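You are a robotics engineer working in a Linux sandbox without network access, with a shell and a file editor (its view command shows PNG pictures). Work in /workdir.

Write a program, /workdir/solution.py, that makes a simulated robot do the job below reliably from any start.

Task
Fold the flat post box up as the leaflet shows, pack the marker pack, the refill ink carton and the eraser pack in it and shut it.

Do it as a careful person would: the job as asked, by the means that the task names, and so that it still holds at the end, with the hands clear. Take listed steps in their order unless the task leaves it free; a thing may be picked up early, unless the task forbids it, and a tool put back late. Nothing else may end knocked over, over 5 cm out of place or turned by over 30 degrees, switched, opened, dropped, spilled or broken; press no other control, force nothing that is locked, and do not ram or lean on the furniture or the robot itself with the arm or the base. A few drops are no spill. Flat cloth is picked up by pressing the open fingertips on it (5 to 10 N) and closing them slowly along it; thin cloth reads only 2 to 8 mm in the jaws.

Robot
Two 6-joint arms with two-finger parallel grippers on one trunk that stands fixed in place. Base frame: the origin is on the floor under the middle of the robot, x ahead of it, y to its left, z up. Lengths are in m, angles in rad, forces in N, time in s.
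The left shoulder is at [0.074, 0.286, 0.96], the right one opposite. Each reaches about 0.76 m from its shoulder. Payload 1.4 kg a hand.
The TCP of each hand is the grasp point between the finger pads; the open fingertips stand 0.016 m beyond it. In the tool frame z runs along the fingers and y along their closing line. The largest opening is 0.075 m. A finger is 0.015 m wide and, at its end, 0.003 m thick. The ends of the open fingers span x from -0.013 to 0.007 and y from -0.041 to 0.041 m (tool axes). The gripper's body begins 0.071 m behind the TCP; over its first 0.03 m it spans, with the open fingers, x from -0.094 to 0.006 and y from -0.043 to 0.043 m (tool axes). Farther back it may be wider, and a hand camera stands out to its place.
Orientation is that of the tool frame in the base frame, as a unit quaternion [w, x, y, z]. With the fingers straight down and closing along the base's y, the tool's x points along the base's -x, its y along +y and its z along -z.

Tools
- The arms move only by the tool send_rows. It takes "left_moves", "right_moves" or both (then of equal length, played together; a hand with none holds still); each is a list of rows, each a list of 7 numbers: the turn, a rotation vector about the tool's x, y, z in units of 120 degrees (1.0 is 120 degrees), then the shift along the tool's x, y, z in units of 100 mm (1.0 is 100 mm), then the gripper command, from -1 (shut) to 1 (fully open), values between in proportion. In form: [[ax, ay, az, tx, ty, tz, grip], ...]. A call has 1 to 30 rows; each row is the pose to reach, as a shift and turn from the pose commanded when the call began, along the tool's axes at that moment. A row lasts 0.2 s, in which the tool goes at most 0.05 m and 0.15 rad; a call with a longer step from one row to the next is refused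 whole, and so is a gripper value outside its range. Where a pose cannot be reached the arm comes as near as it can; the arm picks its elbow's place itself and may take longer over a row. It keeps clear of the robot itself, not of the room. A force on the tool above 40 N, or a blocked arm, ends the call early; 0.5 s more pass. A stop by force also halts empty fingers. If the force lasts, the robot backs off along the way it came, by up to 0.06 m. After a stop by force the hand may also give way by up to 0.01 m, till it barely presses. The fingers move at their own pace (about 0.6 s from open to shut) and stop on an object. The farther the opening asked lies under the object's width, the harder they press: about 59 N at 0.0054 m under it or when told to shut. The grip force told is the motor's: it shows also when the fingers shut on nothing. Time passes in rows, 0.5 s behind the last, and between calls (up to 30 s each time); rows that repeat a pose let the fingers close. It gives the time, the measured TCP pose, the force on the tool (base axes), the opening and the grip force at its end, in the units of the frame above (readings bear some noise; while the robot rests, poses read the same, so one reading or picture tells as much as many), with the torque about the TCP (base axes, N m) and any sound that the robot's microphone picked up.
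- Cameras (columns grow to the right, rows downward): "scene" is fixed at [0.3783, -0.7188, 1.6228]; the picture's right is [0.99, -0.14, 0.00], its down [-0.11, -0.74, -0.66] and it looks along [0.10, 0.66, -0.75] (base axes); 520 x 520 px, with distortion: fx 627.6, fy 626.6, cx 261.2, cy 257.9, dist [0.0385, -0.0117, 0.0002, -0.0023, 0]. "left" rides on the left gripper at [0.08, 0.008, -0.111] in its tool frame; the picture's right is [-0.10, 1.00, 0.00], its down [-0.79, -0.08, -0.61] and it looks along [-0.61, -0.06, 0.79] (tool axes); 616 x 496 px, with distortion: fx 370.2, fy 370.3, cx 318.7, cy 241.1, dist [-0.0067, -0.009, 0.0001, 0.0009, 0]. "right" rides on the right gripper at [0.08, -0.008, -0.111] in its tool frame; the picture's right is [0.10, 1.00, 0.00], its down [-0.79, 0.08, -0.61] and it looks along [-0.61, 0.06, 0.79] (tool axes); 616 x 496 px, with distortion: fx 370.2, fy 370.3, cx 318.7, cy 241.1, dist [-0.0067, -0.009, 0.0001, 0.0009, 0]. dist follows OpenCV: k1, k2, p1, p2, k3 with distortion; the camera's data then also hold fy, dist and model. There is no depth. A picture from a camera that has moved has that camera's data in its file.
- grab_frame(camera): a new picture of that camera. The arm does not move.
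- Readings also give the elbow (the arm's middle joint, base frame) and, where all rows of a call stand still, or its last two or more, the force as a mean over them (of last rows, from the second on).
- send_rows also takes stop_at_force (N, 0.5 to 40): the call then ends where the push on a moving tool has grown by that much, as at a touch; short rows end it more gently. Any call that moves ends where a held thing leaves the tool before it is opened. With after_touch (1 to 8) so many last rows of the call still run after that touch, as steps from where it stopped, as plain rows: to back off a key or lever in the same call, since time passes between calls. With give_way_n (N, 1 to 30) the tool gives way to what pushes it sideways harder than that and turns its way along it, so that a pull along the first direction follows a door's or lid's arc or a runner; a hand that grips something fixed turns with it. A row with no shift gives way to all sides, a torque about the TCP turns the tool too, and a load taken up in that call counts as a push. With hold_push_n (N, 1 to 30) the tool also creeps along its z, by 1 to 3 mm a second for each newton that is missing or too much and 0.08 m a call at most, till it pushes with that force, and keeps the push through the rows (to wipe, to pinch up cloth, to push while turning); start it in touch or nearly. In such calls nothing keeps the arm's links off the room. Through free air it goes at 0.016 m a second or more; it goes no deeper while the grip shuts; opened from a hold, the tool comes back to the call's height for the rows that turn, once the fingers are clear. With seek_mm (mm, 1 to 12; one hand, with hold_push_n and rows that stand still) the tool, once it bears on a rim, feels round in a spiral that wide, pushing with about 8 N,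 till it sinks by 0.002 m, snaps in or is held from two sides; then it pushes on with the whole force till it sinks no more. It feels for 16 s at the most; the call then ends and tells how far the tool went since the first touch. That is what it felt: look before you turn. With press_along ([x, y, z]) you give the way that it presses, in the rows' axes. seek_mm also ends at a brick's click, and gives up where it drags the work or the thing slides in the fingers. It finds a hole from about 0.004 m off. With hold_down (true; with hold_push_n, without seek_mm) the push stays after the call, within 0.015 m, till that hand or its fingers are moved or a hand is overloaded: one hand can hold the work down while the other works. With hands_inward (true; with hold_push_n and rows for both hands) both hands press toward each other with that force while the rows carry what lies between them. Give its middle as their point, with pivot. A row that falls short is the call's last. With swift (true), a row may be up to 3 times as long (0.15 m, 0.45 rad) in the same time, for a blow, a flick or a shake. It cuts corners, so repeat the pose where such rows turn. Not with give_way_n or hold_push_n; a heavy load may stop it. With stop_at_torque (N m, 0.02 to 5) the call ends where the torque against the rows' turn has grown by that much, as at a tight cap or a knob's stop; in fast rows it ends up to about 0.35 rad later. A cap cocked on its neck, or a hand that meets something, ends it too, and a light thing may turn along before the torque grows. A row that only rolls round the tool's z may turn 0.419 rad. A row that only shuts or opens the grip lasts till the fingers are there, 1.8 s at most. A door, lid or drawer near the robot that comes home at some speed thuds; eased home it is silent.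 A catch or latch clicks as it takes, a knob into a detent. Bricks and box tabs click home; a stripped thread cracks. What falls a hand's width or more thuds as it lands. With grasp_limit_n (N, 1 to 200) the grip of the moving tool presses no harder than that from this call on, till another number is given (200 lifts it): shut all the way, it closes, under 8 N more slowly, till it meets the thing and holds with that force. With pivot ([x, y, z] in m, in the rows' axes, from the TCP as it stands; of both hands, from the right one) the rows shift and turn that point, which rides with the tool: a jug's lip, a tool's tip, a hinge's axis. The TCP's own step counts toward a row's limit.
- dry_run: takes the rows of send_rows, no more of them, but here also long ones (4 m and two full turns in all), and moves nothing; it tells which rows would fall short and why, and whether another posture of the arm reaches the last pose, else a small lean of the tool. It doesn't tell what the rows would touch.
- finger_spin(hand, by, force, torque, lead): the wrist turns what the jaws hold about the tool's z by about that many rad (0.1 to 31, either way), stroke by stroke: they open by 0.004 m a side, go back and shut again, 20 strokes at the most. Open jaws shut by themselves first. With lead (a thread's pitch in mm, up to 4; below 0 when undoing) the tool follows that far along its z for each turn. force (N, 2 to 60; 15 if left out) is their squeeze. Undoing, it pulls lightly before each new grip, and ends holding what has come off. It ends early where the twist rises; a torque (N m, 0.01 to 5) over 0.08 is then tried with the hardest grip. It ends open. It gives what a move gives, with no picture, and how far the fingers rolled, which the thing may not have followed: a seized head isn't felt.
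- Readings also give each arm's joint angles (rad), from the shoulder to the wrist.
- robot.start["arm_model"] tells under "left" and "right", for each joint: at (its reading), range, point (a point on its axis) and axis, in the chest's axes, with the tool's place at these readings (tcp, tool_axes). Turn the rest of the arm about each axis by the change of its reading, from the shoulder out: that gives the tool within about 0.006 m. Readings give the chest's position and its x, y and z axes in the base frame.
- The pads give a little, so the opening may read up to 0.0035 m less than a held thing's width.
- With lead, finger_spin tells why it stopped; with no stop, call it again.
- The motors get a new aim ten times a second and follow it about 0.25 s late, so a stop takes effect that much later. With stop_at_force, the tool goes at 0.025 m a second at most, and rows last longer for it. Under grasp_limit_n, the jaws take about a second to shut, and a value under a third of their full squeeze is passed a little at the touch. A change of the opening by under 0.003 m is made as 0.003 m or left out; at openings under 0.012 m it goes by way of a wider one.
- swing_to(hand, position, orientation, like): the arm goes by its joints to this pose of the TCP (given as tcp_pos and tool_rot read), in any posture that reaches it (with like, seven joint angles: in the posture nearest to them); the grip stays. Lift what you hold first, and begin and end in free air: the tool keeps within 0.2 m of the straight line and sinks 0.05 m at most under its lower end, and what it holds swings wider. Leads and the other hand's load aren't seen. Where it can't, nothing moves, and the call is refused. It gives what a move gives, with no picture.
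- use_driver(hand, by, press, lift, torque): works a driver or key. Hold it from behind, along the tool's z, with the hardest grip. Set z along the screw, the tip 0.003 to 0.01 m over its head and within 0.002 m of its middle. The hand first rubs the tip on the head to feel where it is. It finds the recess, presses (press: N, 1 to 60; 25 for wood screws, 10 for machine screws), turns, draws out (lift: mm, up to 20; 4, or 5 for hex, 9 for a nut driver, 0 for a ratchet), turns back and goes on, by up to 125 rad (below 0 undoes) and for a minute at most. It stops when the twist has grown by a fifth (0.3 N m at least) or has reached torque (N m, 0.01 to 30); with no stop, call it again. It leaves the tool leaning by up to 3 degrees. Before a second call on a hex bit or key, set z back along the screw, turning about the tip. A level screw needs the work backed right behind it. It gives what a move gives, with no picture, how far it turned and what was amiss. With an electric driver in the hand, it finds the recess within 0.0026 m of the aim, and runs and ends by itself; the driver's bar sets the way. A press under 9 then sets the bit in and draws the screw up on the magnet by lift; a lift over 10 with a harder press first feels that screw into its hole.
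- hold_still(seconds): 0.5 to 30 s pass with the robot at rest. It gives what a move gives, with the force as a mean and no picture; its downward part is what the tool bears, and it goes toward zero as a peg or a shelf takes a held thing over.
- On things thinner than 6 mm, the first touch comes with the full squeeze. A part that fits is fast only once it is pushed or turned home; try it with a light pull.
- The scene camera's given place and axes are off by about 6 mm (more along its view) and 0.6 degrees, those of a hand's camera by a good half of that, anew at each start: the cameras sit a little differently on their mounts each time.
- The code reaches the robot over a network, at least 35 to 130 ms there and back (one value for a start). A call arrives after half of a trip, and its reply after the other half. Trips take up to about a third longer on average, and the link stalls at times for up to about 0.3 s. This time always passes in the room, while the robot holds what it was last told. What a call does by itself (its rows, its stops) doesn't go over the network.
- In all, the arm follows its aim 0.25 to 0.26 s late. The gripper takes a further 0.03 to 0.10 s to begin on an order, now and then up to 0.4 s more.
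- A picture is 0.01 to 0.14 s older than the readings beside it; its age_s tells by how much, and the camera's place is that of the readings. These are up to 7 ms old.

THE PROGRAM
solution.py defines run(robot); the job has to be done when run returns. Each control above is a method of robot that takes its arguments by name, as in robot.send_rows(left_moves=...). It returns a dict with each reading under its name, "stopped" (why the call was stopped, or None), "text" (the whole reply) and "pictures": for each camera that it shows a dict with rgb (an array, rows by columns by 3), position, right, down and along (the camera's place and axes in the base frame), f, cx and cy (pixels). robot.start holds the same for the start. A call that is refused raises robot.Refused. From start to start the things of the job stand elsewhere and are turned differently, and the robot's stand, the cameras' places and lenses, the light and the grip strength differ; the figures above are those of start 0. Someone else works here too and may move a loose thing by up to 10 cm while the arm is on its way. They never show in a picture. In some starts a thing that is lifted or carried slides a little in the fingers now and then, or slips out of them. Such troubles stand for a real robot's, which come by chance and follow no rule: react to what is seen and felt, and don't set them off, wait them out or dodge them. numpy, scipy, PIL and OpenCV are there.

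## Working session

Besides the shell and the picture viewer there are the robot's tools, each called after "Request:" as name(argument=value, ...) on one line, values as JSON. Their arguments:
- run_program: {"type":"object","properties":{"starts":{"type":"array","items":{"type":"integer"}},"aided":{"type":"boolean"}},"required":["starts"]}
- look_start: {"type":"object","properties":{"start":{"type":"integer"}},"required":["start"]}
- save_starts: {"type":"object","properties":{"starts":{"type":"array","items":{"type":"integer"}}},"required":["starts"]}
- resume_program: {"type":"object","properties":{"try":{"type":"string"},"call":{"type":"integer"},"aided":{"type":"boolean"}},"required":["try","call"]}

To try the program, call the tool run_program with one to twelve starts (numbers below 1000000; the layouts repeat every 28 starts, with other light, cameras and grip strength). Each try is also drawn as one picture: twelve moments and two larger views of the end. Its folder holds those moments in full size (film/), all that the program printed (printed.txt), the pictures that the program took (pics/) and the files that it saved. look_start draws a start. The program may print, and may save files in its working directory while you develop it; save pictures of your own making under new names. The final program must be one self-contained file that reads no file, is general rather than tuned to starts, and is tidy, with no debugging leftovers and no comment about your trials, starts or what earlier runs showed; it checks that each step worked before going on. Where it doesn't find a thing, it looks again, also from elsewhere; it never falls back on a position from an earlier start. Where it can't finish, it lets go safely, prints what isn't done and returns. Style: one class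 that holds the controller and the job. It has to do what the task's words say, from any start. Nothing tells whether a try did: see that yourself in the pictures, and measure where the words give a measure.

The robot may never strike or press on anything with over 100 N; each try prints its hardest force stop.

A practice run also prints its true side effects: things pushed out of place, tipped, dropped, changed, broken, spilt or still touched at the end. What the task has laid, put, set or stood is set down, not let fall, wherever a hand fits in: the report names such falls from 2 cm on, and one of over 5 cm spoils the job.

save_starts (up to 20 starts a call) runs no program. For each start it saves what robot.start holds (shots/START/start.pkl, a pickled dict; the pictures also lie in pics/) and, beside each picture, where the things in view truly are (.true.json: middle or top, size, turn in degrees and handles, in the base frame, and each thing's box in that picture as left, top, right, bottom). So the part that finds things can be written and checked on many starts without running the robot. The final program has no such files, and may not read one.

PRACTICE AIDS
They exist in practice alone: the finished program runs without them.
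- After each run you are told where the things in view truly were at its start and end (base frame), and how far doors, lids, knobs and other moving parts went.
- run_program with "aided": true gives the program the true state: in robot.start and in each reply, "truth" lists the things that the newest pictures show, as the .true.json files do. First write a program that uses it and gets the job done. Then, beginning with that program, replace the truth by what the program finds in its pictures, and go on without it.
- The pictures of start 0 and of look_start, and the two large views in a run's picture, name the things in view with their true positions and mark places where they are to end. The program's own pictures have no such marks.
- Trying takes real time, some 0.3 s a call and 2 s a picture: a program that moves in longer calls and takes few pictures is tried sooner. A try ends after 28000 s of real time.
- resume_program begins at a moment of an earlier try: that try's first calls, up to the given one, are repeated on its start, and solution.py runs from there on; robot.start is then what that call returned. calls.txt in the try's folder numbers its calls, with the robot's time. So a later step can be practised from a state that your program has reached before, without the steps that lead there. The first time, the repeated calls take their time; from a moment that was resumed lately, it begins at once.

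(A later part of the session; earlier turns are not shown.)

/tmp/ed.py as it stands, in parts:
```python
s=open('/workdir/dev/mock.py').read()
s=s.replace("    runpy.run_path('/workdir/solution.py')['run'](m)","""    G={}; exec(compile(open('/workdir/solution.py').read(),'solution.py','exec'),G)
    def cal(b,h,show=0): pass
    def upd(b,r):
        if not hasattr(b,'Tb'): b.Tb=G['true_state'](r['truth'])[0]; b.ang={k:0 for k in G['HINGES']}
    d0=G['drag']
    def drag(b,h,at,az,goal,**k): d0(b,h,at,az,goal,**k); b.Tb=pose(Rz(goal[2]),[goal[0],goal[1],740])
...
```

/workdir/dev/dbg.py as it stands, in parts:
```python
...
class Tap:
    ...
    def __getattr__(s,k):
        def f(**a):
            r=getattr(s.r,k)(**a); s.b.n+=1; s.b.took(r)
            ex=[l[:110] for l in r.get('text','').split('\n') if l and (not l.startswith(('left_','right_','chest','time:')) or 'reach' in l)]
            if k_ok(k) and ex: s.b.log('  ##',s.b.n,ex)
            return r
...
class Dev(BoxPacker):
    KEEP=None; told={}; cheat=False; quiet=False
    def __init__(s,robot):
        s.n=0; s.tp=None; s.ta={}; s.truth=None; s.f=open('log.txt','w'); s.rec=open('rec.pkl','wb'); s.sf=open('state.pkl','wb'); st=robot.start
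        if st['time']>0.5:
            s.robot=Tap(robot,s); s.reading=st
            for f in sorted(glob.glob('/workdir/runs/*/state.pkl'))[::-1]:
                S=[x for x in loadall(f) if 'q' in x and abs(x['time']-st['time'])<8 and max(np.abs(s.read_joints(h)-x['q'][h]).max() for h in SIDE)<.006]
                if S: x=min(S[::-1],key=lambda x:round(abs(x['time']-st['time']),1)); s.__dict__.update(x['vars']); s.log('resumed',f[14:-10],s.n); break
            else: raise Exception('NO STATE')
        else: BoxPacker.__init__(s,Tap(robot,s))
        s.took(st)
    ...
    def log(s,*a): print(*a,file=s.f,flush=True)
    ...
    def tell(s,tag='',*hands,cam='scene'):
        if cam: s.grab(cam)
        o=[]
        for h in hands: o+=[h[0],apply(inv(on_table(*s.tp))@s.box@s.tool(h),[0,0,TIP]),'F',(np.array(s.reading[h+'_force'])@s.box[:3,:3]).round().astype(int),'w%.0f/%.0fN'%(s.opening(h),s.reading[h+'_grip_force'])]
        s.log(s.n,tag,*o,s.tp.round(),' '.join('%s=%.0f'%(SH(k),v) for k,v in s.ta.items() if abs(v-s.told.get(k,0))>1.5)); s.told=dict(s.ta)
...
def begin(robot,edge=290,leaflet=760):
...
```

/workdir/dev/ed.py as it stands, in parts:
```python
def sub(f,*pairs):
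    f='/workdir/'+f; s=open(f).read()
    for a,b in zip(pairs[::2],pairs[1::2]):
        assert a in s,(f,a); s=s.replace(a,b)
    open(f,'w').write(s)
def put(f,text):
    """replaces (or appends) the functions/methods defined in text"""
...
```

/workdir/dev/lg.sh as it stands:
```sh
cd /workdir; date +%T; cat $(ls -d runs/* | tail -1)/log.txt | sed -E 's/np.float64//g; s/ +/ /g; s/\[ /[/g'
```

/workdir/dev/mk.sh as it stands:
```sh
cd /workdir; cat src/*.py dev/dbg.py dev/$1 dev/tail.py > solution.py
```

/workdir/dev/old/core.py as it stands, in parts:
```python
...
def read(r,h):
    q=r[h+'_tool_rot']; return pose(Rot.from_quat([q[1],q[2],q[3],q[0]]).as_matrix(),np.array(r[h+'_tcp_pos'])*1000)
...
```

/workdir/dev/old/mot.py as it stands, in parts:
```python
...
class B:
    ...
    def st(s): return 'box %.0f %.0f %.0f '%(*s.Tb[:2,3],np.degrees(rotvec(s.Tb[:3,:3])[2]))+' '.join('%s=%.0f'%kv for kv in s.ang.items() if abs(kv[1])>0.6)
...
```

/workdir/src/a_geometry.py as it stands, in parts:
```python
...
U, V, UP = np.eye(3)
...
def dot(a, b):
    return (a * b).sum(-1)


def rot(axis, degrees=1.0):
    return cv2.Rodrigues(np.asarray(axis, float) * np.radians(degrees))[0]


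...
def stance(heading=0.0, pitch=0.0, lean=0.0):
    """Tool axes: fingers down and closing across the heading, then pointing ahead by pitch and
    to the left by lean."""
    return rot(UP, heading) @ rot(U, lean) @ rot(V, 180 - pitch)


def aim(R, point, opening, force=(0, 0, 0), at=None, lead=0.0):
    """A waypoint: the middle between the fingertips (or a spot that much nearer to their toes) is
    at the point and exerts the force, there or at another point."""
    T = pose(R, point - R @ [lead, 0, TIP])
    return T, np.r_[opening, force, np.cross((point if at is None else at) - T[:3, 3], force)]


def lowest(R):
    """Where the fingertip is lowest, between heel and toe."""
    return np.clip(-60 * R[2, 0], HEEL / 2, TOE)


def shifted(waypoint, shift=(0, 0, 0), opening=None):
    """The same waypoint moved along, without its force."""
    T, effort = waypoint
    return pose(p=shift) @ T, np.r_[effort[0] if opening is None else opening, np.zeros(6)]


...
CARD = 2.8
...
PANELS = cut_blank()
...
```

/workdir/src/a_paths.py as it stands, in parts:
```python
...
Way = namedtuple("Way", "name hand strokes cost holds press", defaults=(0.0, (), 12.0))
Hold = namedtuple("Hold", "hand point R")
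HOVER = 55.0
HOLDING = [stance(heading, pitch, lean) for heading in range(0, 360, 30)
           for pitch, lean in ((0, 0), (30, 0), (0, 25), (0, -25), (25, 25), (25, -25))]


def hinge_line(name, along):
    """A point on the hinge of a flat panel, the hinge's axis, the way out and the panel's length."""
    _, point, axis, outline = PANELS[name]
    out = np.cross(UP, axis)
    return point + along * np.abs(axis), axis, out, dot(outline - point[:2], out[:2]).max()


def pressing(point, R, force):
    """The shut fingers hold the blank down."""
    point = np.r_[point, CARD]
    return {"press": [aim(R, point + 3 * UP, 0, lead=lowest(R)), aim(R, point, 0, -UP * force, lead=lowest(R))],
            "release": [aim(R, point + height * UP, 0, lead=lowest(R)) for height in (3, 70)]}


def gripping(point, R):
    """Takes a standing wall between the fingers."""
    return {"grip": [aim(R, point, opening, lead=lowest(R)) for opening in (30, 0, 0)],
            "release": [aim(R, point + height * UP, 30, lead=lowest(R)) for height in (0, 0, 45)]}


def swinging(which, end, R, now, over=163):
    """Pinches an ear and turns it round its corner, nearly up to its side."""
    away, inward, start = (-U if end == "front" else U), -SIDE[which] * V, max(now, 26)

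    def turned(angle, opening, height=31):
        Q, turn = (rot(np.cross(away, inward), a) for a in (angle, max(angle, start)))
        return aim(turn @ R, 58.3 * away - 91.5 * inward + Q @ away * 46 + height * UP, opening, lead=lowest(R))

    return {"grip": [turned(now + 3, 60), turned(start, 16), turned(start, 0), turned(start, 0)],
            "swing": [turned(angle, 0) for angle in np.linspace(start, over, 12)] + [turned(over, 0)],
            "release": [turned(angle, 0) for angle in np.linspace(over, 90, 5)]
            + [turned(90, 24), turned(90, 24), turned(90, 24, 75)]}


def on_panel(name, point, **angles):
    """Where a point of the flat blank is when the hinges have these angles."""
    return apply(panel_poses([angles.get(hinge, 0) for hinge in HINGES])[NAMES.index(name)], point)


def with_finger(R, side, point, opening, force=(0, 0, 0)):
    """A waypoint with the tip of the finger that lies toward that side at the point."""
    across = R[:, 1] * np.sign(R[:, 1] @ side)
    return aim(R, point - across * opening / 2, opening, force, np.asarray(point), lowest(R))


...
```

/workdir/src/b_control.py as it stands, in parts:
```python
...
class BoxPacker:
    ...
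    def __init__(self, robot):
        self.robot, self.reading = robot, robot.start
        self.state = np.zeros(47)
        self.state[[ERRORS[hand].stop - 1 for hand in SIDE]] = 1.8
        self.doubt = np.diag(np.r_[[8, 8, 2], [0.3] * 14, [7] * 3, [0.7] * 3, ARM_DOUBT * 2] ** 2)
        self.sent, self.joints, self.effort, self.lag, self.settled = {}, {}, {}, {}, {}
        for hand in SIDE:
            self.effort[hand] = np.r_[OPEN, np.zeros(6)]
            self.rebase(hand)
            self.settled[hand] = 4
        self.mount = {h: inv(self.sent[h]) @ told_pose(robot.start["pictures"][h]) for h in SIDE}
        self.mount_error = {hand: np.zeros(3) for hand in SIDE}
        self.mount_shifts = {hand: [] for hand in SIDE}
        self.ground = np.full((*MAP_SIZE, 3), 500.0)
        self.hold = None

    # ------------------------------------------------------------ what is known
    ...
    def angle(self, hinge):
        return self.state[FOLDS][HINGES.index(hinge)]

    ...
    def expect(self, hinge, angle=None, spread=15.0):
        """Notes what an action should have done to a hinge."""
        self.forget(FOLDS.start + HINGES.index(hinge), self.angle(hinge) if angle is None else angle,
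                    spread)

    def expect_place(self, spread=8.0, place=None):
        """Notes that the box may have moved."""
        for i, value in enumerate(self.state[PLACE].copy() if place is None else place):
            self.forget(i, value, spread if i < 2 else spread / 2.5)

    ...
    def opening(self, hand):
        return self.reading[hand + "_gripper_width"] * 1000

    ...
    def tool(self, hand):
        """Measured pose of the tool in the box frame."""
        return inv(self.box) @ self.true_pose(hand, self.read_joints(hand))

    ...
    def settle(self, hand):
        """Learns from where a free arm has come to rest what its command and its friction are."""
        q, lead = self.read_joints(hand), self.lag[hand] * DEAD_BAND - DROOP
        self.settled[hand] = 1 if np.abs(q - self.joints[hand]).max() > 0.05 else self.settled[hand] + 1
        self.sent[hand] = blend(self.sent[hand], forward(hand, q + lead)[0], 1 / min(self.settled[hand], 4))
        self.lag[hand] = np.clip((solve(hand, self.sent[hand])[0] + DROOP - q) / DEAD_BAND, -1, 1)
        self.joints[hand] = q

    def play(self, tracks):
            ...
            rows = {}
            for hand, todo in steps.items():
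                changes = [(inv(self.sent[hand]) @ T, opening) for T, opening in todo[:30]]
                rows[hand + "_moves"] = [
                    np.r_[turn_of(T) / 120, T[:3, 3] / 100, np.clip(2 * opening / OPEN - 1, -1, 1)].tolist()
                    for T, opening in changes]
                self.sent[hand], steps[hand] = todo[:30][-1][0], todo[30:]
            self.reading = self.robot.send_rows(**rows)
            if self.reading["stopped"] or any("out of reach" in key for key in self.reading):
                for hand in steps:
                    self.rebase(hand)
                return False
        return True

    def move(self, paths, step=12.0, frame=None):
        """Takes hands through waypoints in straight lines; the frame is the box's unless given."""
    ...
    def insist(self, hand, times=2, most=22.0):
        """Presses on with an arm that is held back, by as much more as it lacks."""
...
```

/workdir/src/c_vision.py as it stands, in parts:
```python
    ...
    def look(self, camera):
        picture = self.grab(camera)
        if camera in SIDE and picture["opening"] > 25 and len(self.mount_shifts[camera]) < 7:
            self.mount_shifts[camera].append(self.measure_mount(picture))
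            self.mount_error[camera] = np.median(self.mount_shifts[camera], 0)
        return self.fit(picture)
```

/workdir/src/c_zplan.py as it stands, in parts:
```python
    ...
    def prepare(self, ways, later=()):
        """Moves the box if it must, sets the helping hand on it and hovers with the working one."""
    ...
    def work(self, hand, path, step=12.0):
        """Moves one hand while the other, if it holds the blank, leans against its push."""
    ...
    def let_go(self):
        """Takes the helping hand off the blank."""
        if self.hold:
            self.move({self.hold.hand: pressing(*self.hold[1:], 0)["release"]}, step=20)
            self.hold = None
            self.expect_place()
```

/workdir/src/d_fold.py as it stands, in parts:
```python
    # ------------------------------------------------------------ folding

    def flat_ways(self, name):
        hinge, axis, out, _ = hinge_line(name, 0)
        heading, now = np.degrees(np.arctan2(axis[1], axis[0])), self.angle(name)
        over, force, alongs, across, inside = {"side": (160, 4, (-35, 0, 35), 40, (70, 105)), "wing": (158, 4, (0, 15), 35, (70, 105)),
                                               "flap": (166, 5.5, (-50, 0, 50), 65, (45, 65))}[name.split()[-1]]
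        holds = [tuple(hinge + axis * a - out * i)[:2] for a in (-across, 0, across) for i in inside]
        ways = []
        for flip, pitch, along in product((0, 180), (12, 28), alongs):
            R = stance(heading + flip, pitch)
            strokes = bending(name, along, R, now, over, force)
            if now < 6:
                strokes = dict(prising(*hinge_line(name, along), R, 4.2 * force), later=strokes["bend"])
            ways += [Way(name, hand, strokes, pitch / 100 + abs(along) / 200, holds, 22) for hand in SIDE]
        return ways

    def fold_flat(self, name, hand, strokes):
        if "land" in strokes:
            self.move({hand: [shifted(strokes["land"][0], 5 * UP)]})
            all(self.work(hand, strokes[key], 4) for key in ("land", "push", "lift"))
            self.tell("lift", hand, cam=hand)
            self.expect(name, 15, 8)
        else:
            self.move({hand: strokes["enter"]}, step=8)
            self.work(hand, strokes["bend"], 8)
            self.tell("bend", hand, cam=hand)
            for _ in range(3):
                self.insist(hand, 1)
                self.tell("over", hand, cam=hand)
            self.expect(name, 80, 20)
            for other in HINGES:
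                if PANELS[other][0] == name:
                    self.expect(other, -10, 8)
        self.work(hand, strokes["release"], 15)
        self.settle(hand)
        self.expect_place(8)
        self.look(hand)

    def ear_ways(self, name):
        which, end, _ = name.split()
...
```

Request:
resume_program(try="042_start0", call=210, aided=true)

```text
start 0: the program ran to its end; ended at 455 s after 13 calls; force stops 0; side effects: post box is still touched; picture: runs/043_start0/film.png
truly, at the start (base frame, m): flat post box middle [0.441, 0.028, 0.741], turned -80.0 degrees; marker pack middle [0.481, -0.239, 0.758], turned 106.0 degrees; flat post box inside top [0.442, 0.029, 0.743], turned -80.0 degrees; refill ink carton middle [0.568, -0.238, 0.76], turned 99.0 degrees; eraser pack middle [0.639, -0.19, 0.757], turned 111.0 degrees; flat post box inner wall middle [0.303, 0.005, 0.741], turned to -0.0 degrees (shut 90.0, open 0.0); flat post box wall top middle [0.329, 0.009, 0.741], turned to -0.0 degrees (shut 90.0, open 0.0); flat post box front wall middle [0.356, 0.014, 0.741], turned to -0.0 degrees (shut 90.0, open 0.0); flat post box left front ear middle [0.335, 0.128, 0.741], turned to -0.0 degrees (shut 90.0, open 0.0); flat post box right front ear middle [0.374, -0.1, 0.741], turned to -0.0 degrees (shut 90.0, open 0.0); flat post box left side middle [0.421, 0.142, 0.741], turned to 0.0 degrees (shut 90.0, open 0.0); flat post box right side middle [0.46, -0.086, 0.741], turned to 0.0 degrees (shut 90.0, open 0.0); flat post box back wall middle [0.525, 0.043, 0.741], turned to -0.0 degrees (shut 90.0, open 0.0); flat post box left back ear middle [0.505, 0.156, 0.741], turned to 0.0 degrees (shut 90.0, open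 0.0); flat post box right back ear middle [0.544, -0.071, 0.741], turned to 0.0 degrees (shut 90.0, open 0.0); flat post box lid middle [0.605, 0.056, 0.741], turned to -0.0 degrees (shut 90.0, open 0.0)
truly, at the end (base frame, m): flat post box middle [0.405, 0.174, 0.741], turned 1.0 degrees; marker pack middle [0.481, -0.239, 0.758], turned 106.0 degrees; flat post box inside top [0.404, 0.175, 0.743], turned 1.0 degrees; refill ink carton middle [0.568, -0.238, 0.76], turned 99.0 degrees; eraser pack middle [0.639, -0.19, 0.757], turned 111.0 degrees; flat post box wall top middle [0.405, 0.115, 0.79], turned to 85.3 degrees (shut 90.0, open 0.0); flat post box left side middle [0.313, 0.172, 0.766], turned to 89.0 degrees (shut 90.0, open 0.0); flat post box left back ear middle [0.339, 0.233, 0.766], turned to 85.2 degrees (shut 90.0, open 0.0); flat post box inner wall middle [0.405, 0.119, 0.766], turned to 93.9 degrees (shut 90.0, open 0.0); flat post box front wall middle [0.406, 0.112, 0.766], turned to 89.4 degrees (shut 90.0, open 0.0); flat post box left front ear middle [0.343, 0.114, 0.766], turned to 89.6 degrees (shut 90.0, open 0.0); flat post box right front ear middle [0.468, 0.116, 0.766], turned to 89.6 degrees (shut 90.0, open 0.0); flat post box back wall middle [0.403, 0.259, 0.741], turned to -0.0 degrees (shut 90.0, open 0.0); flat post box right side middle [0.496, 0.175, 0.766], turned to 89.0 degrees (shut 90.0, open 0.0); flat post box right back ear middle [0.469, 0.235, 0.766], turned to 84.9 degrees (shut 90.0, open 0.0); flat post box lid middle [0.402, 0.34, 0.741], turned to -0.0 degrees (shut 90.0, open 0.0)
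truly, parts that move: flat post box inner wall turns from 90 (shut) to 0 (open) degrees: -0 at the start, -0 to 105.7 on the way, 93.9 at the end; flat post box wall top turns from 90 (shut) to 0 (open) degrees: -0 at the start, -0 to 90.9 on the way, 85.3 at the end; flat post box front wall turns from 90 (shut) to 0 (open) degrees: -0 at the start, -0 to 90.6 on the way, 89.4 at the end; flat post box left front ear turns from 90 (shut) to 0 (open) degrees: -0 at the start, -0 to 90.8 on the way, 89.6 at the end; flat post box right front ear turns from 90 (shut) to 0 (open) degrees: -0 at the start, -0 to 93.3 on the way, 89.6 at the end; flat post box left side turns from 90 (shut) to 0 (open) degrees: 0 at the start, 0 to 89.2 on the way, 89 at the end; flat post box right side turns from 90 (shut) to 0 (open) degrees: 0 at the start, 0 to 89.2 on the way, 89 at the end; flat post box back wall turns from 90 (shut) to 0 (open) degrees: -0 at the start, -0 to -0 on the way, -0 at the end
```

```bash
sh /workdir/dev/lg.sh
```

```text
13:50:15
resumed 042_start0 206
207 look r 0.63 [-4.1 1.3 -0.1] rs=82(88)
 ## 208 ["left joints allow a turn about the tool's z of: [1.047, -1.222]", "right joints allow a turn about the tool's z of: [1.222, -0.873]"]
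209 in r [-55.8 -16.6 67.6] F [4 -3 2] w0/44N [404. 174. 91.] inner=104
 ## 210 ["left joints allow a turn about the tool's z of: [0.524, -1.222]", "right joints allow a turn about the tool's z of: [1.222, -0.698]", 'heard: click, click']
211 p4 r [-59.1 -14.6 55.7] F [10 -6 8] w0/44N [404. 174. 91.] inner=98 top=80
 ## 212 ["left joints allow a turn about the tool's z of: [0.524, -1.222]", "right joints allow a turn about the tool's z of: [1.222, -0.873]"]
213 p8 r [-58.8 -13.3 54.6] F [1 -1 12] w0/44N [404. 174. 91.] 
 ## 214 ["left joints allow a turn about the tool's z of: [0.873, -1.047]", "right joints allow a turn about the tool's z of: [1.222, -0.873]"]
215 p14 r [-59. -13.4 53.5] F [2 0 19] w0/44N [404. 174. 91.] 
 ## 216 ["left joints allow a turn about the tool's z of: [0.349, -0.873]", "right joints allow a turn about the tool's z of: [1.222, -0.349]"]
217 p22 r [-60.3 -11.7 49.9] F [-5 4 26] w0/44N [404. 174. 91.] inner=94 top=85
 ## 218 ["left joints allow a turn about the tool's z of: [1.396, -1.222]", "right joints allow a turn about the tool's z of: [1.222, -1.047]"]
219 g r [-61.3 -14.1 71.6] F [-3 2 -4] w0/44N [405. 174. 91.] 
```

```bash
cd /workdir
cat > /tmp/e.py <<'EOF'
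exec(open('/workdir/dev/ed.py').read())
drop('src/a_paths.py','rolling','prising','bending')
put('src/a_paths.py','''
def hinge_line(name, along):
    """A point on the hinge of a flat panel, the hinge's axis, the way out and how far the edge is."""
    _, point, axis, _ = PANELS[name]
    out, outline = np.cross(UP, axis), PANELS[{"front": "inner", "back": "lid"}.get(name, name)][3]
    return point + along * np.abs(axis), axis, out, dot(outline - point[:2], out[:2]).max()


def bending(name, along, R, now, over, force):
    """A finger's pad pushes against the edge of a panel, lifts it, gets behind it and bends it so
    far over that it springs back to upright. A panel that lies quite flat is first lifted a little
    and let go, which leaves a gap for the fingertip."""
    hinge, axis, out, length = hinge_line(name, along)
    gap, push = length * np.sin(np.radians(np.clip(now, 0, 90))), 2.6 * force

    def at(angle, force=(0, 0, 0), drop=0.0, outside=0.0):
        point = hinge + rot(axis, angle) @ (out * length - UP * CARD / 2) - drop * rot(axis, max(angle, 90)) @ out
        return with_finger(rot(axis, -5) @ R, out, point + out * outside, np.interp(angle, (30, 90), (60, 26)), force)

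    def along_panel(angle, push, lift, drop=0.0):
        return at(angle, rot(axis, angle) @ (UP * lift - out * push), drop)

    strokes, land = {}, [at(0, drop=-5, outside=6), at(0, -4 * UP, outside=6)]
    if gap < 4 and name != "back":
        far, most = (13, 12) if name == "front" else (21, 4.2 * force)
        strokes["prise"] = land + [along_panel(0, 12, -5), along_panel(0, 12, 0), along_panel(7, 12, 1.5),
                                   along_panel(13, most, most / 5), along_panel(far, most, most / 4),
                                   along_panel(8, 9, 1.5), along_panel(5, 2, 0), at(5, outside=8)]
    if gap < 12:
        now, drop = 0, 0
        strokes["lift"] = land + [along_panel(0, push, -5), along_panel(0, push, 0)]
    else:
        drop = 9
        strokes["lift"] = [at(now, drop=-5, outside=12), at(now, drop=drop, outside=12), at(now, drop=drop)]
    strokes["lift"] += [at(angle, (UP * angle / 100 - out) * push, drop) for angle in (12, 26) if angle > now]
    strokes["bend"] = [at(angle, (UP / 4 - out) * 1.5 * force, 8) for angle in (42,) if angle > now] + [
        along_panel(angle, 0, force, 10) for angle in (60, 75, 90, 110, 130, 148, 160, over) if now < angle <= over]
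    strokes["release"] = [along_panel(over - back, 0, force * (1 - back / 75), 10) for back in (25, 50)] + [
        at(max(over - 78, 40), drop=10, outside=4), shifted(at(max(over - 78, 40), outside=4), 40 * UP)]
    return strokes


def rolling(along, R, now):
    """The back of one finger pushes the upper half of the front wall over and down; the other
    finger backs the wall, and the jaws squeeze both halves together."""
    def behind(front, over, opening, force=0, shift=(0, 0, 0)):
        point = on_panel("inner", (-154, along, 0), front=front, top=0.55 * over, inner=0.45 * over)
        return with_finger(R, U, point + shift, opening, rot(V, front + over) @ UP * force)

    wall = np.array([-58, along, 14])
    return {"enter": [behind(*now, 60, shift=(-24, 0, 20)), behind(*now, 60, shift=(-24, 0, 0))],
            "roll": [behind(*now, 60, shift=(-6, 0, 0)), behind(70, now[1] + 8, 60, 3, (-4, 0, 0))]
            + [behind(90, over, 70, 6) for over in (20, 45, 70, 95, 118) if over > now[1] + 15]
            + [behind(90, 147, 34, 6), behind(90, 165, 22, 3)] + [aim(R, wall, 0, -4 * UP, lead=lowest(R))] * 3,
            "release": gripping(wall, R)["release"]}
''')
sub('src/a_paths.py','''def pressing(point, R, force):
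    """The shut fingers hold the blank down."""
    point = np.r_[point, CARD]''','''def pressing(point, R, force, height=CARD):
    """The shut fingers press on the card."""
    point = np.r_[point, height]''','HOVER = 55.0\n','HOVER = 55.0\nPACE = {"prise": 4, "lift": 4, "press": 6, "bend": 8, "roll": 8, "release": 16}  # mm a row\n')
sub('src/b_control.py','''            if self.reading["stopped"]''','''            self.clicks += str(self.reading.get("heard")).count("click")
            if self.reading["stopped"]''','self.hold = None\n','self.hold, self.clicks = None, 0\n')
put('src/c_zplan.py','''
    def perform(self, hand, strokes):
        """Runs the strokes from the hover and leaves the hand in free air. Returns whether there was no stop."""
        through = self.move({hand: [shifted(next(iter(strokes.values()))[0], 6 * UP)]})
        for key, path in strokes.items():
            through = through and self.work(hand, path, PACE.get(key, 12))
            if key == "bend":
                through = through and self.insist(hand, 3)
            self.tell(key, hand, cam=hand)
        if not through:
            here = self.tool(hand), self.effort[hand]
            self.move({hand: [shifted(here, UP * height, max(self.opening(hand), 30)) for height in (4, 4, 60)]})
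        self.settle(hand)
        return through
''')
open('/workdir/src/d_fold.py','w').write('''
    # ------------------------------------------------------------ folding

    def flat_ways(self, name):
        hinge, axis, out, _ = hinge_line(name, 0)
        heading = np.degrees(np.arctan2(axis[1], axis[0]))
        over, force, alongs, across, inside = {
            "side": (158, 4, (-35, 0, 35), 40, (70, 105)), "wing": (158, 4, (0, 15), 35, (70, 105)),
            "flap": (172, 5.5, (-50, 0, 50), 65, (45, 65)), "front": (96, 3.5, (-20, 20), 50, (70,)),
            "back": (100, 3, (-50, 0, 50), 50, (70, 90))}[name.split()[-1]]
        holds = [tuple(hinge + axis * a - out * i)[:2] for a in (-across, 0, across) for i in inside]
        return [Way(name, hand, bending(name, along, stance(heading + flip, pitch), self.angle(name), over, force),
                    pitch / 100 + abs(along) / 200, holds, 22)
                for hand, flip, pitch, along in product(SIDE, (0, 180), (12, 28), alongs)]

    def fold_flat(self, name, hand, strokes):
        self.perform(hand, strokes)
        self.expect(name, 80, 20)
        self.expect_place(8)
        self.look(hand)

    def ear_ways(self, name):
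        which, end, _ = name.split()
        holds = [(u, v) for u in ((85, 150, 205) if end == "front" else (-85, -145)) for v in (-60, 0, 60)]
        return [Way(name, hand, swinging(which, end, stance(heading, pitch), self.angle(name)), pitch / 50, holds, 10)
                for hand in SIDE for heading in (0, 180) for pitch in (0, 15)]

    def fold_ear(self, name, hand, strokes):
        self.perform(hand, strokes)
        self.expect(name, 85, 12)
        self.expect(PANELS[name][0], spread=5)
        self.expect_place()
        self.look(hand)

    def fold(self, names, least, ways_for, act):
        """Works on these hinges till each rests at that angle at least."""
        for _ in range(len(names) + 3):
            options = [ways_for(name) for name in names if self.angle(name) < least]
            if not options:
                return
            act(*self.prepare(sum(options, []), options))
        raise RuntimeError("could not fold " + ", ".join(name for name in names if self.angle(name) < least))
''')
sub('dev/dbg.py',"('left_','right_','chest','time:')) or 'reach' in l","('left','right','chest','time:')) or 'reach' in l","KEEP=None;","KEEP=None; clicks=0;",
 "s.log('resumed',f[14:-10],s.n); break","s.n=len([l for l in open(f[:-9]+'calls.txt') if float(l.split()[1])<=st['time']+.01]) if 'pictures' in st else s.n; s.log('resumed',f[14:-10],s.n); break")
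EOF
python3 /tmp/e.py; cat > dev/y.py <<'EOF'
def run(robot):
    b=begin(robot)
    for k in ('front','top','inner'): b.expect(k,b.ta[k],1)
    b.fold(['flap','left wing','right wing'],80,b.flat_ways,b.fold_flat)
    b.let_go(); b.tell('end')
EOF
sh dev/mk.sh y.py; tail -1 runs/043*/calls.txt; time python3 dev/mock.py 043 300 2>&1 | tail -14
```

```text
223 455.1 s grab_frame
resumed 043_start0 218
carry to [425.  125.  102.8] left
way flap left [-0.1 -0.2 -1. ] (np.float64(157.8), np.float64(65.0)) [ 0.4 -0.4 -0.8]
carry to [425.  100.  102.8] left
way right wing left [ 0.2  0.1 -1. ] (np.float64(140.0), np.float64(18.200000000000003)) [ 0.6 -0.1 -0.8]
carry to [475.   50.  126.8] left
way left wing right [ 0.5 -0.1 -0.9] (np.float64(210.0), np.float64(-18.200000000000003)) [-0.2  0.4 -0.9]
 mock ok 286 calls 168.8 s
real	1m44.504s
user	1m34.826s
sys	0m8.570s
```

Request:
resume_program(try="043_start0", call=223, aided=true)

```text
start 0: the program ran to its end; ended at 911 s after 168 calls; force stops 0; side effects: post box lid is still touched; picture: runs/044_start0/film.png
truly, at the start (base frame, m): flat post box middle [0.441, 0.028, 0.741], turned -80.0 degrees; marker pack middle [0.481, -0.239, 0.758], turned 106.0 degrees; flat post box inside top [0.442, 0.029, 0.743], turned -80.0 degrees; refill ink carton middle [0.568, -0.238, 0.76], turned 99.0 degrees; eraser pack middle [0.639, -0.19, 0.757], turned 111.0 degrees; flat post box inner wall middle [0.303, 0.005, 0.741], turned to -0.0 degrees (shut 90.0, open 0.0); flat post box wall top middle [0.329, 0.009, 0.741], turned to -0.0 degrees (shut 90.0, open 0.0); flat post box front wall middle [0.356, 0.014, 0.741], turned to -0.0 degrees (shut 90.0, open 0.0); flat post box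 left front ear middle [0.335, 0.128, 0.741], turned to -0.0 degrees (shut 90.0, open 0.0); flat post box right front ear middle [0.374, -0.1, 0.741], turned to -0.0 degrees (shut 90.0, open 0.0); flat post box left side middle [0.421, 0.142, 0.741], turned to 0.0 degrees (shut 90.0, open 0.0); flat post box right side middle [0.46, -0.086, 0.741], turned to 0.0 degrees (shut 90.0, open 0.0); flat post box back wall middle [0.525, 0.043, 0.741], turned to -0.0 degrees (shut 90.0, open 0.0); flat post box left back ear middle [0.505, 0.156, 0.741], turned to 0.0 degrees (shut 90.0, open 0.0); flat post box right back ear middle [0.544, -0.071, 0.741], turned to 0.0 degrees (shut 90.0, open 0.0); flat post box lid middle [0.605, 0.056, 0.741], turned to -0.0 degrees (shut 90.0, open 0.0)
truly, at the end (base frame, m): flat post box middle [0.431, 0.101, 0.742], turned 14.0 degrees; marker pack middle [0.481, -0.239, 0.758], turned 106.0 degrees; flat post box inside top [0.431, 0.103, 0.743], turned 14.0 degrees; refill ink carton middle [0.568, -0.238, 0.76], turned 99.0 degrees; eraser pack middle [0.639, -0.19, 0.757], turned 111.0 degrees; flat post box lid middle [0.392, 0.263, 0.741], turned to 0.0 degrees (shut 90.0, open 0.0); flat post box back wall middle [0.411, 0.185, 0.741], turned to -0.0 degrees (shut 90.0, open 0.0); flat post box left lid wing middle [0.29, 0.241, 0.742], turned to 0.3 degrees (shut 90.0, open 0.0); flat post box left back ear middle [0.354, 0.145, 0.765], turned to 85.1 degrees (shut 90.0, open 0.0); flat post box right lid wing middle [0.493, 0.29, 0.742], turned to 0.1 degrees (shut 90.0, open 0.0); flat post box lid flap middle [0.374, 0.337, 0.742], turned to 0.1 degrees (shut 90.0, open 0.0); flat post box right back ear middle [0.48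, 0.176, 0.766], turned to 84.7 degrees (shut 90.0, open 0.0); flat post box left side middle [0.343, 0.08, 0.766], turned to 90.2 degrees (shut 90.0, open 0.0); flat post box right side middle [0.521, 0.123, 0.766], turned to 88.9 degrees (shut 90.0, open 0.0); flat post box wall top middle [0.445, 0.045, 0.79], turned to 85.2 degrees (shut 90.0, open 0.0); flat post box front wall middle [0.446, 0.041, 0.766], turned to 89.4 degrees (shut 90.0, open 0.0)
truly, parts that move: flat post box inner wall turns from 90 (shut) to 0 (open) degrees: -0 at the start, -0 to 103.5 on the way, 93.9 at the end; flat post box wall top turns from 90 (shut) to 0 (open) degrees: -0 at the start, -0 to 85.3 on the way, 85.2 at the end; flat post box front wall turns from 90 (shut) to 0 (open) degrees: -0 at the start, -0 to 90.6 on the way, 89.4 at the end; flat post box left front ear turns from 90 (shut) to 0 (open) degrees: -0 at the start, -0 to 90.8 on the way, 89.6 at the end; flat post box right front ear turns from 90 (shut) to 0 (open) degrees: -0 at the start, -0 to -0 on the way, -0 at the end; flat post box left side turns from 90 (shut) to 0 (open) degrees: 0 at the start, 0 to 90.2 on the way, 90.2 at the end; flat post box right side turns from 90 (shut) to 0 (open) degrees: 0 at the start, 0 to 89 on the way, 88.9 at the end; flat post box back wall turns from 90 (shut) to 0 (open) degrees: -0 at the start, -0.3 to 0.1 on the way, -0 at the end
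```

```bash
sh /workdir/dev/lg.sh
```

```text
14:01:17
resumed 043_start0 223
carry to [425. 125. 102.8] left
227 look l 0.74 [-3.7 1.3 0. ] 
way flap left [-0.1 -0.2 -1. ] ((157.8), (65.0)) [0.4 -0.4 -0.8]
244 prise l [219.4 -43.1 8.7] F [-1 4 3] w60/0N [423. 137. 99.] 
246 lift l [163.9 -48.8 36.4] F [1 1 -3] w60/0N [423. 137. 99.] 
251 bend l [167.5 -38.6 4.6] F [0 -3 6] w26/0N [423. 137. 99.] 
253 release l [202.7 -43.3 84. ] F [-1 0 -3] w26/0N [423. 137. 99.] 
254 look l 0.73 [-1.5 1.5 0.4] flap=32(0)
carry to [425. 100. 99.3] left
259 look l 0.76 [-4. 1.3 0.3] 
263 look l 0.77 [-3.8 -0.3 0.3] 
way right wing left [0.2 0.1 -1. ] ((140.0), (18.200000000000003)) [0.6 -0.1 -0.8]
276 prise l [180.8 -102. 6.5] F [0 2 0] w60/0N [434. 104. 99.] 
278 lift l [178.6 -94. 10.9] F [0 -5 -4] w60/3N [434. 104. 99.] rw=11
283 bend l [182.6 -28.8 6.4] F [1 -6 -1] w26/0N [434. 104. 99.] rw=0
285 release l [181.7 -79.7 82.5] F [0 -1 -2] w31/0N [434. 104. 99.] 
286 look l 0.86 [-2.7 2.6 -0.3] rw=1(0)
way flap left [-0.1 -0.2 -1. ] ((157.8), (65.0)) [0.4 -0.4 -0.8]
290 look r 0.81 [-4.7 0.8 -0.3] 
299 prise l [220.5 -43.4 9.5] F [-2 3 0] w60/0N [430. 117. 95.] 
301 lift l [160.6 -49.4 38. ] F [1 -1 -3] w60/0N [430. 117. 95.] 
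306 bend l [166.2 -38. 5.8] F [1 1 7] w26/0N [430. 117. 95.] 
308 release l [202.4 -44.1 85. ] F [-1 1 -3] w26/0N [430. 117. 95.] 
309 look l 0.73 [-0.3 0.8 0.9] flap=29(0)
carry to [425. 100. 95.5] left
314 look l 0.77 [-3.5 1.1 0.3] 
318 look l 0.76 [-3.4 -0.2 0.1] 
way flap left [-0.1 -0.2 -1. ] ((157.8), (65.0)) [0.4 -0.4 -0.8]
323 look r 0.81 [-3.5 -0.1 0. ] 
332 prise l [228.7 -40.5 8.2] F [-2 5 2] w60/0N [425. 112. 91.] 
334 lift l [160.1 -48.6 35.1] F [1 -1 -3] w60/0N [425. 112. 91.] 
339 bend l [166.7 -37.1 5.7] F [0 -1 8] w26/0N [425. 112. 91.] 
341 release l [202.7 -43.7 84.5] F [1 -1 -3] w26/0N [425. 112. 91.] 
342 look l 0.75 [-0.4 -0.2 0.9] flap=29(0)
carry to [425. 100. 104.1] left
347 look l 0.75 [-3.4 1.4 0.3] 
351 look l 0.77 [-3.4 -0.4 0.1] 
way right wing left [0.2 0.1 -1. ] ((140.0), (18.200000000000003)) [0.6 -0.1 -0.8]
364 prise l [181.2 -103.6 7.3] F [1 6 0] w60/0N [430. 100. 104.] 
366 lift l [178.7 -94.7 11.4] F [0 -8 -4] w60/2N [430. 100. 104.] rw=9
371 bend l [183.1 -30.3 6.7] F [0 -4 -1] w26/0N [430. 100. 104.] rw=0
373 release l [181.1 -82.2 83.5] F [0 2 -2] w32/0N [430. 100. 104.] 
374 look l 0.86 [-2.3 2. -0.2] rw=1(0)
way right wing left [0.2 0.1 -1. ] ((140.0), (18.200000000000003)) [0.6 -0.1 -0.8]
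381 prise l [183. -103.8 7.1] F [0 4 0] w60/0N [431. 101. 104.] 
383 lift l [181.1 -94.3 11.3] F [-1 -14 -5] w60/3N [431. 101. 104.] rw=10
388 bend l [184. -30.3 7. ] F [0 -5 -1] w26/0N [431. 101. 104.] rw=0
390 release l [181.9 -81.7 83.9] F [0 0 -2] w31/0N [431. 101. 104.] 
391 look l 0.86 [-2. 2.6 -0. ] rw=1(0)
CRASH RuntimeError('could not fold flap, left wing, right wing') [('run', 1136), ('run', 1131), ('fold', 1041)]
```

```bash
cd /workdir && ls && wc -l src/* dev/* 2>/dev/null
```

```text
bak
dev
pics
runs
shots
solution.py
src
start0
v
     321 src/a_geometry.py
     107 src/a_paths.py
     226 src/b_control.py
     183 src/c_vision.py
     162 src/c_zplan.py
      42 src/d_fold.py
      86 dev/dbg.py
      20 dev/ed.py
       1 dev/lg.sh
      21 dev/lib.py
       1 dev/mk.sh
      39 dev/mock.py
       0 dev/old
   41559 dev/ortho.npy
      46 dev/ortho.py
      14 dev/show.py
      15 dev/t2.py
       6 dev/t3.py
      12 dev/t4.py
       6 dev/t5.py
       6 dev/tail.py
       6 dev/x.py
       5 dev/y.py
      17 dev/y_front.py
      16 dev/y_roll.py
   42917 total
```

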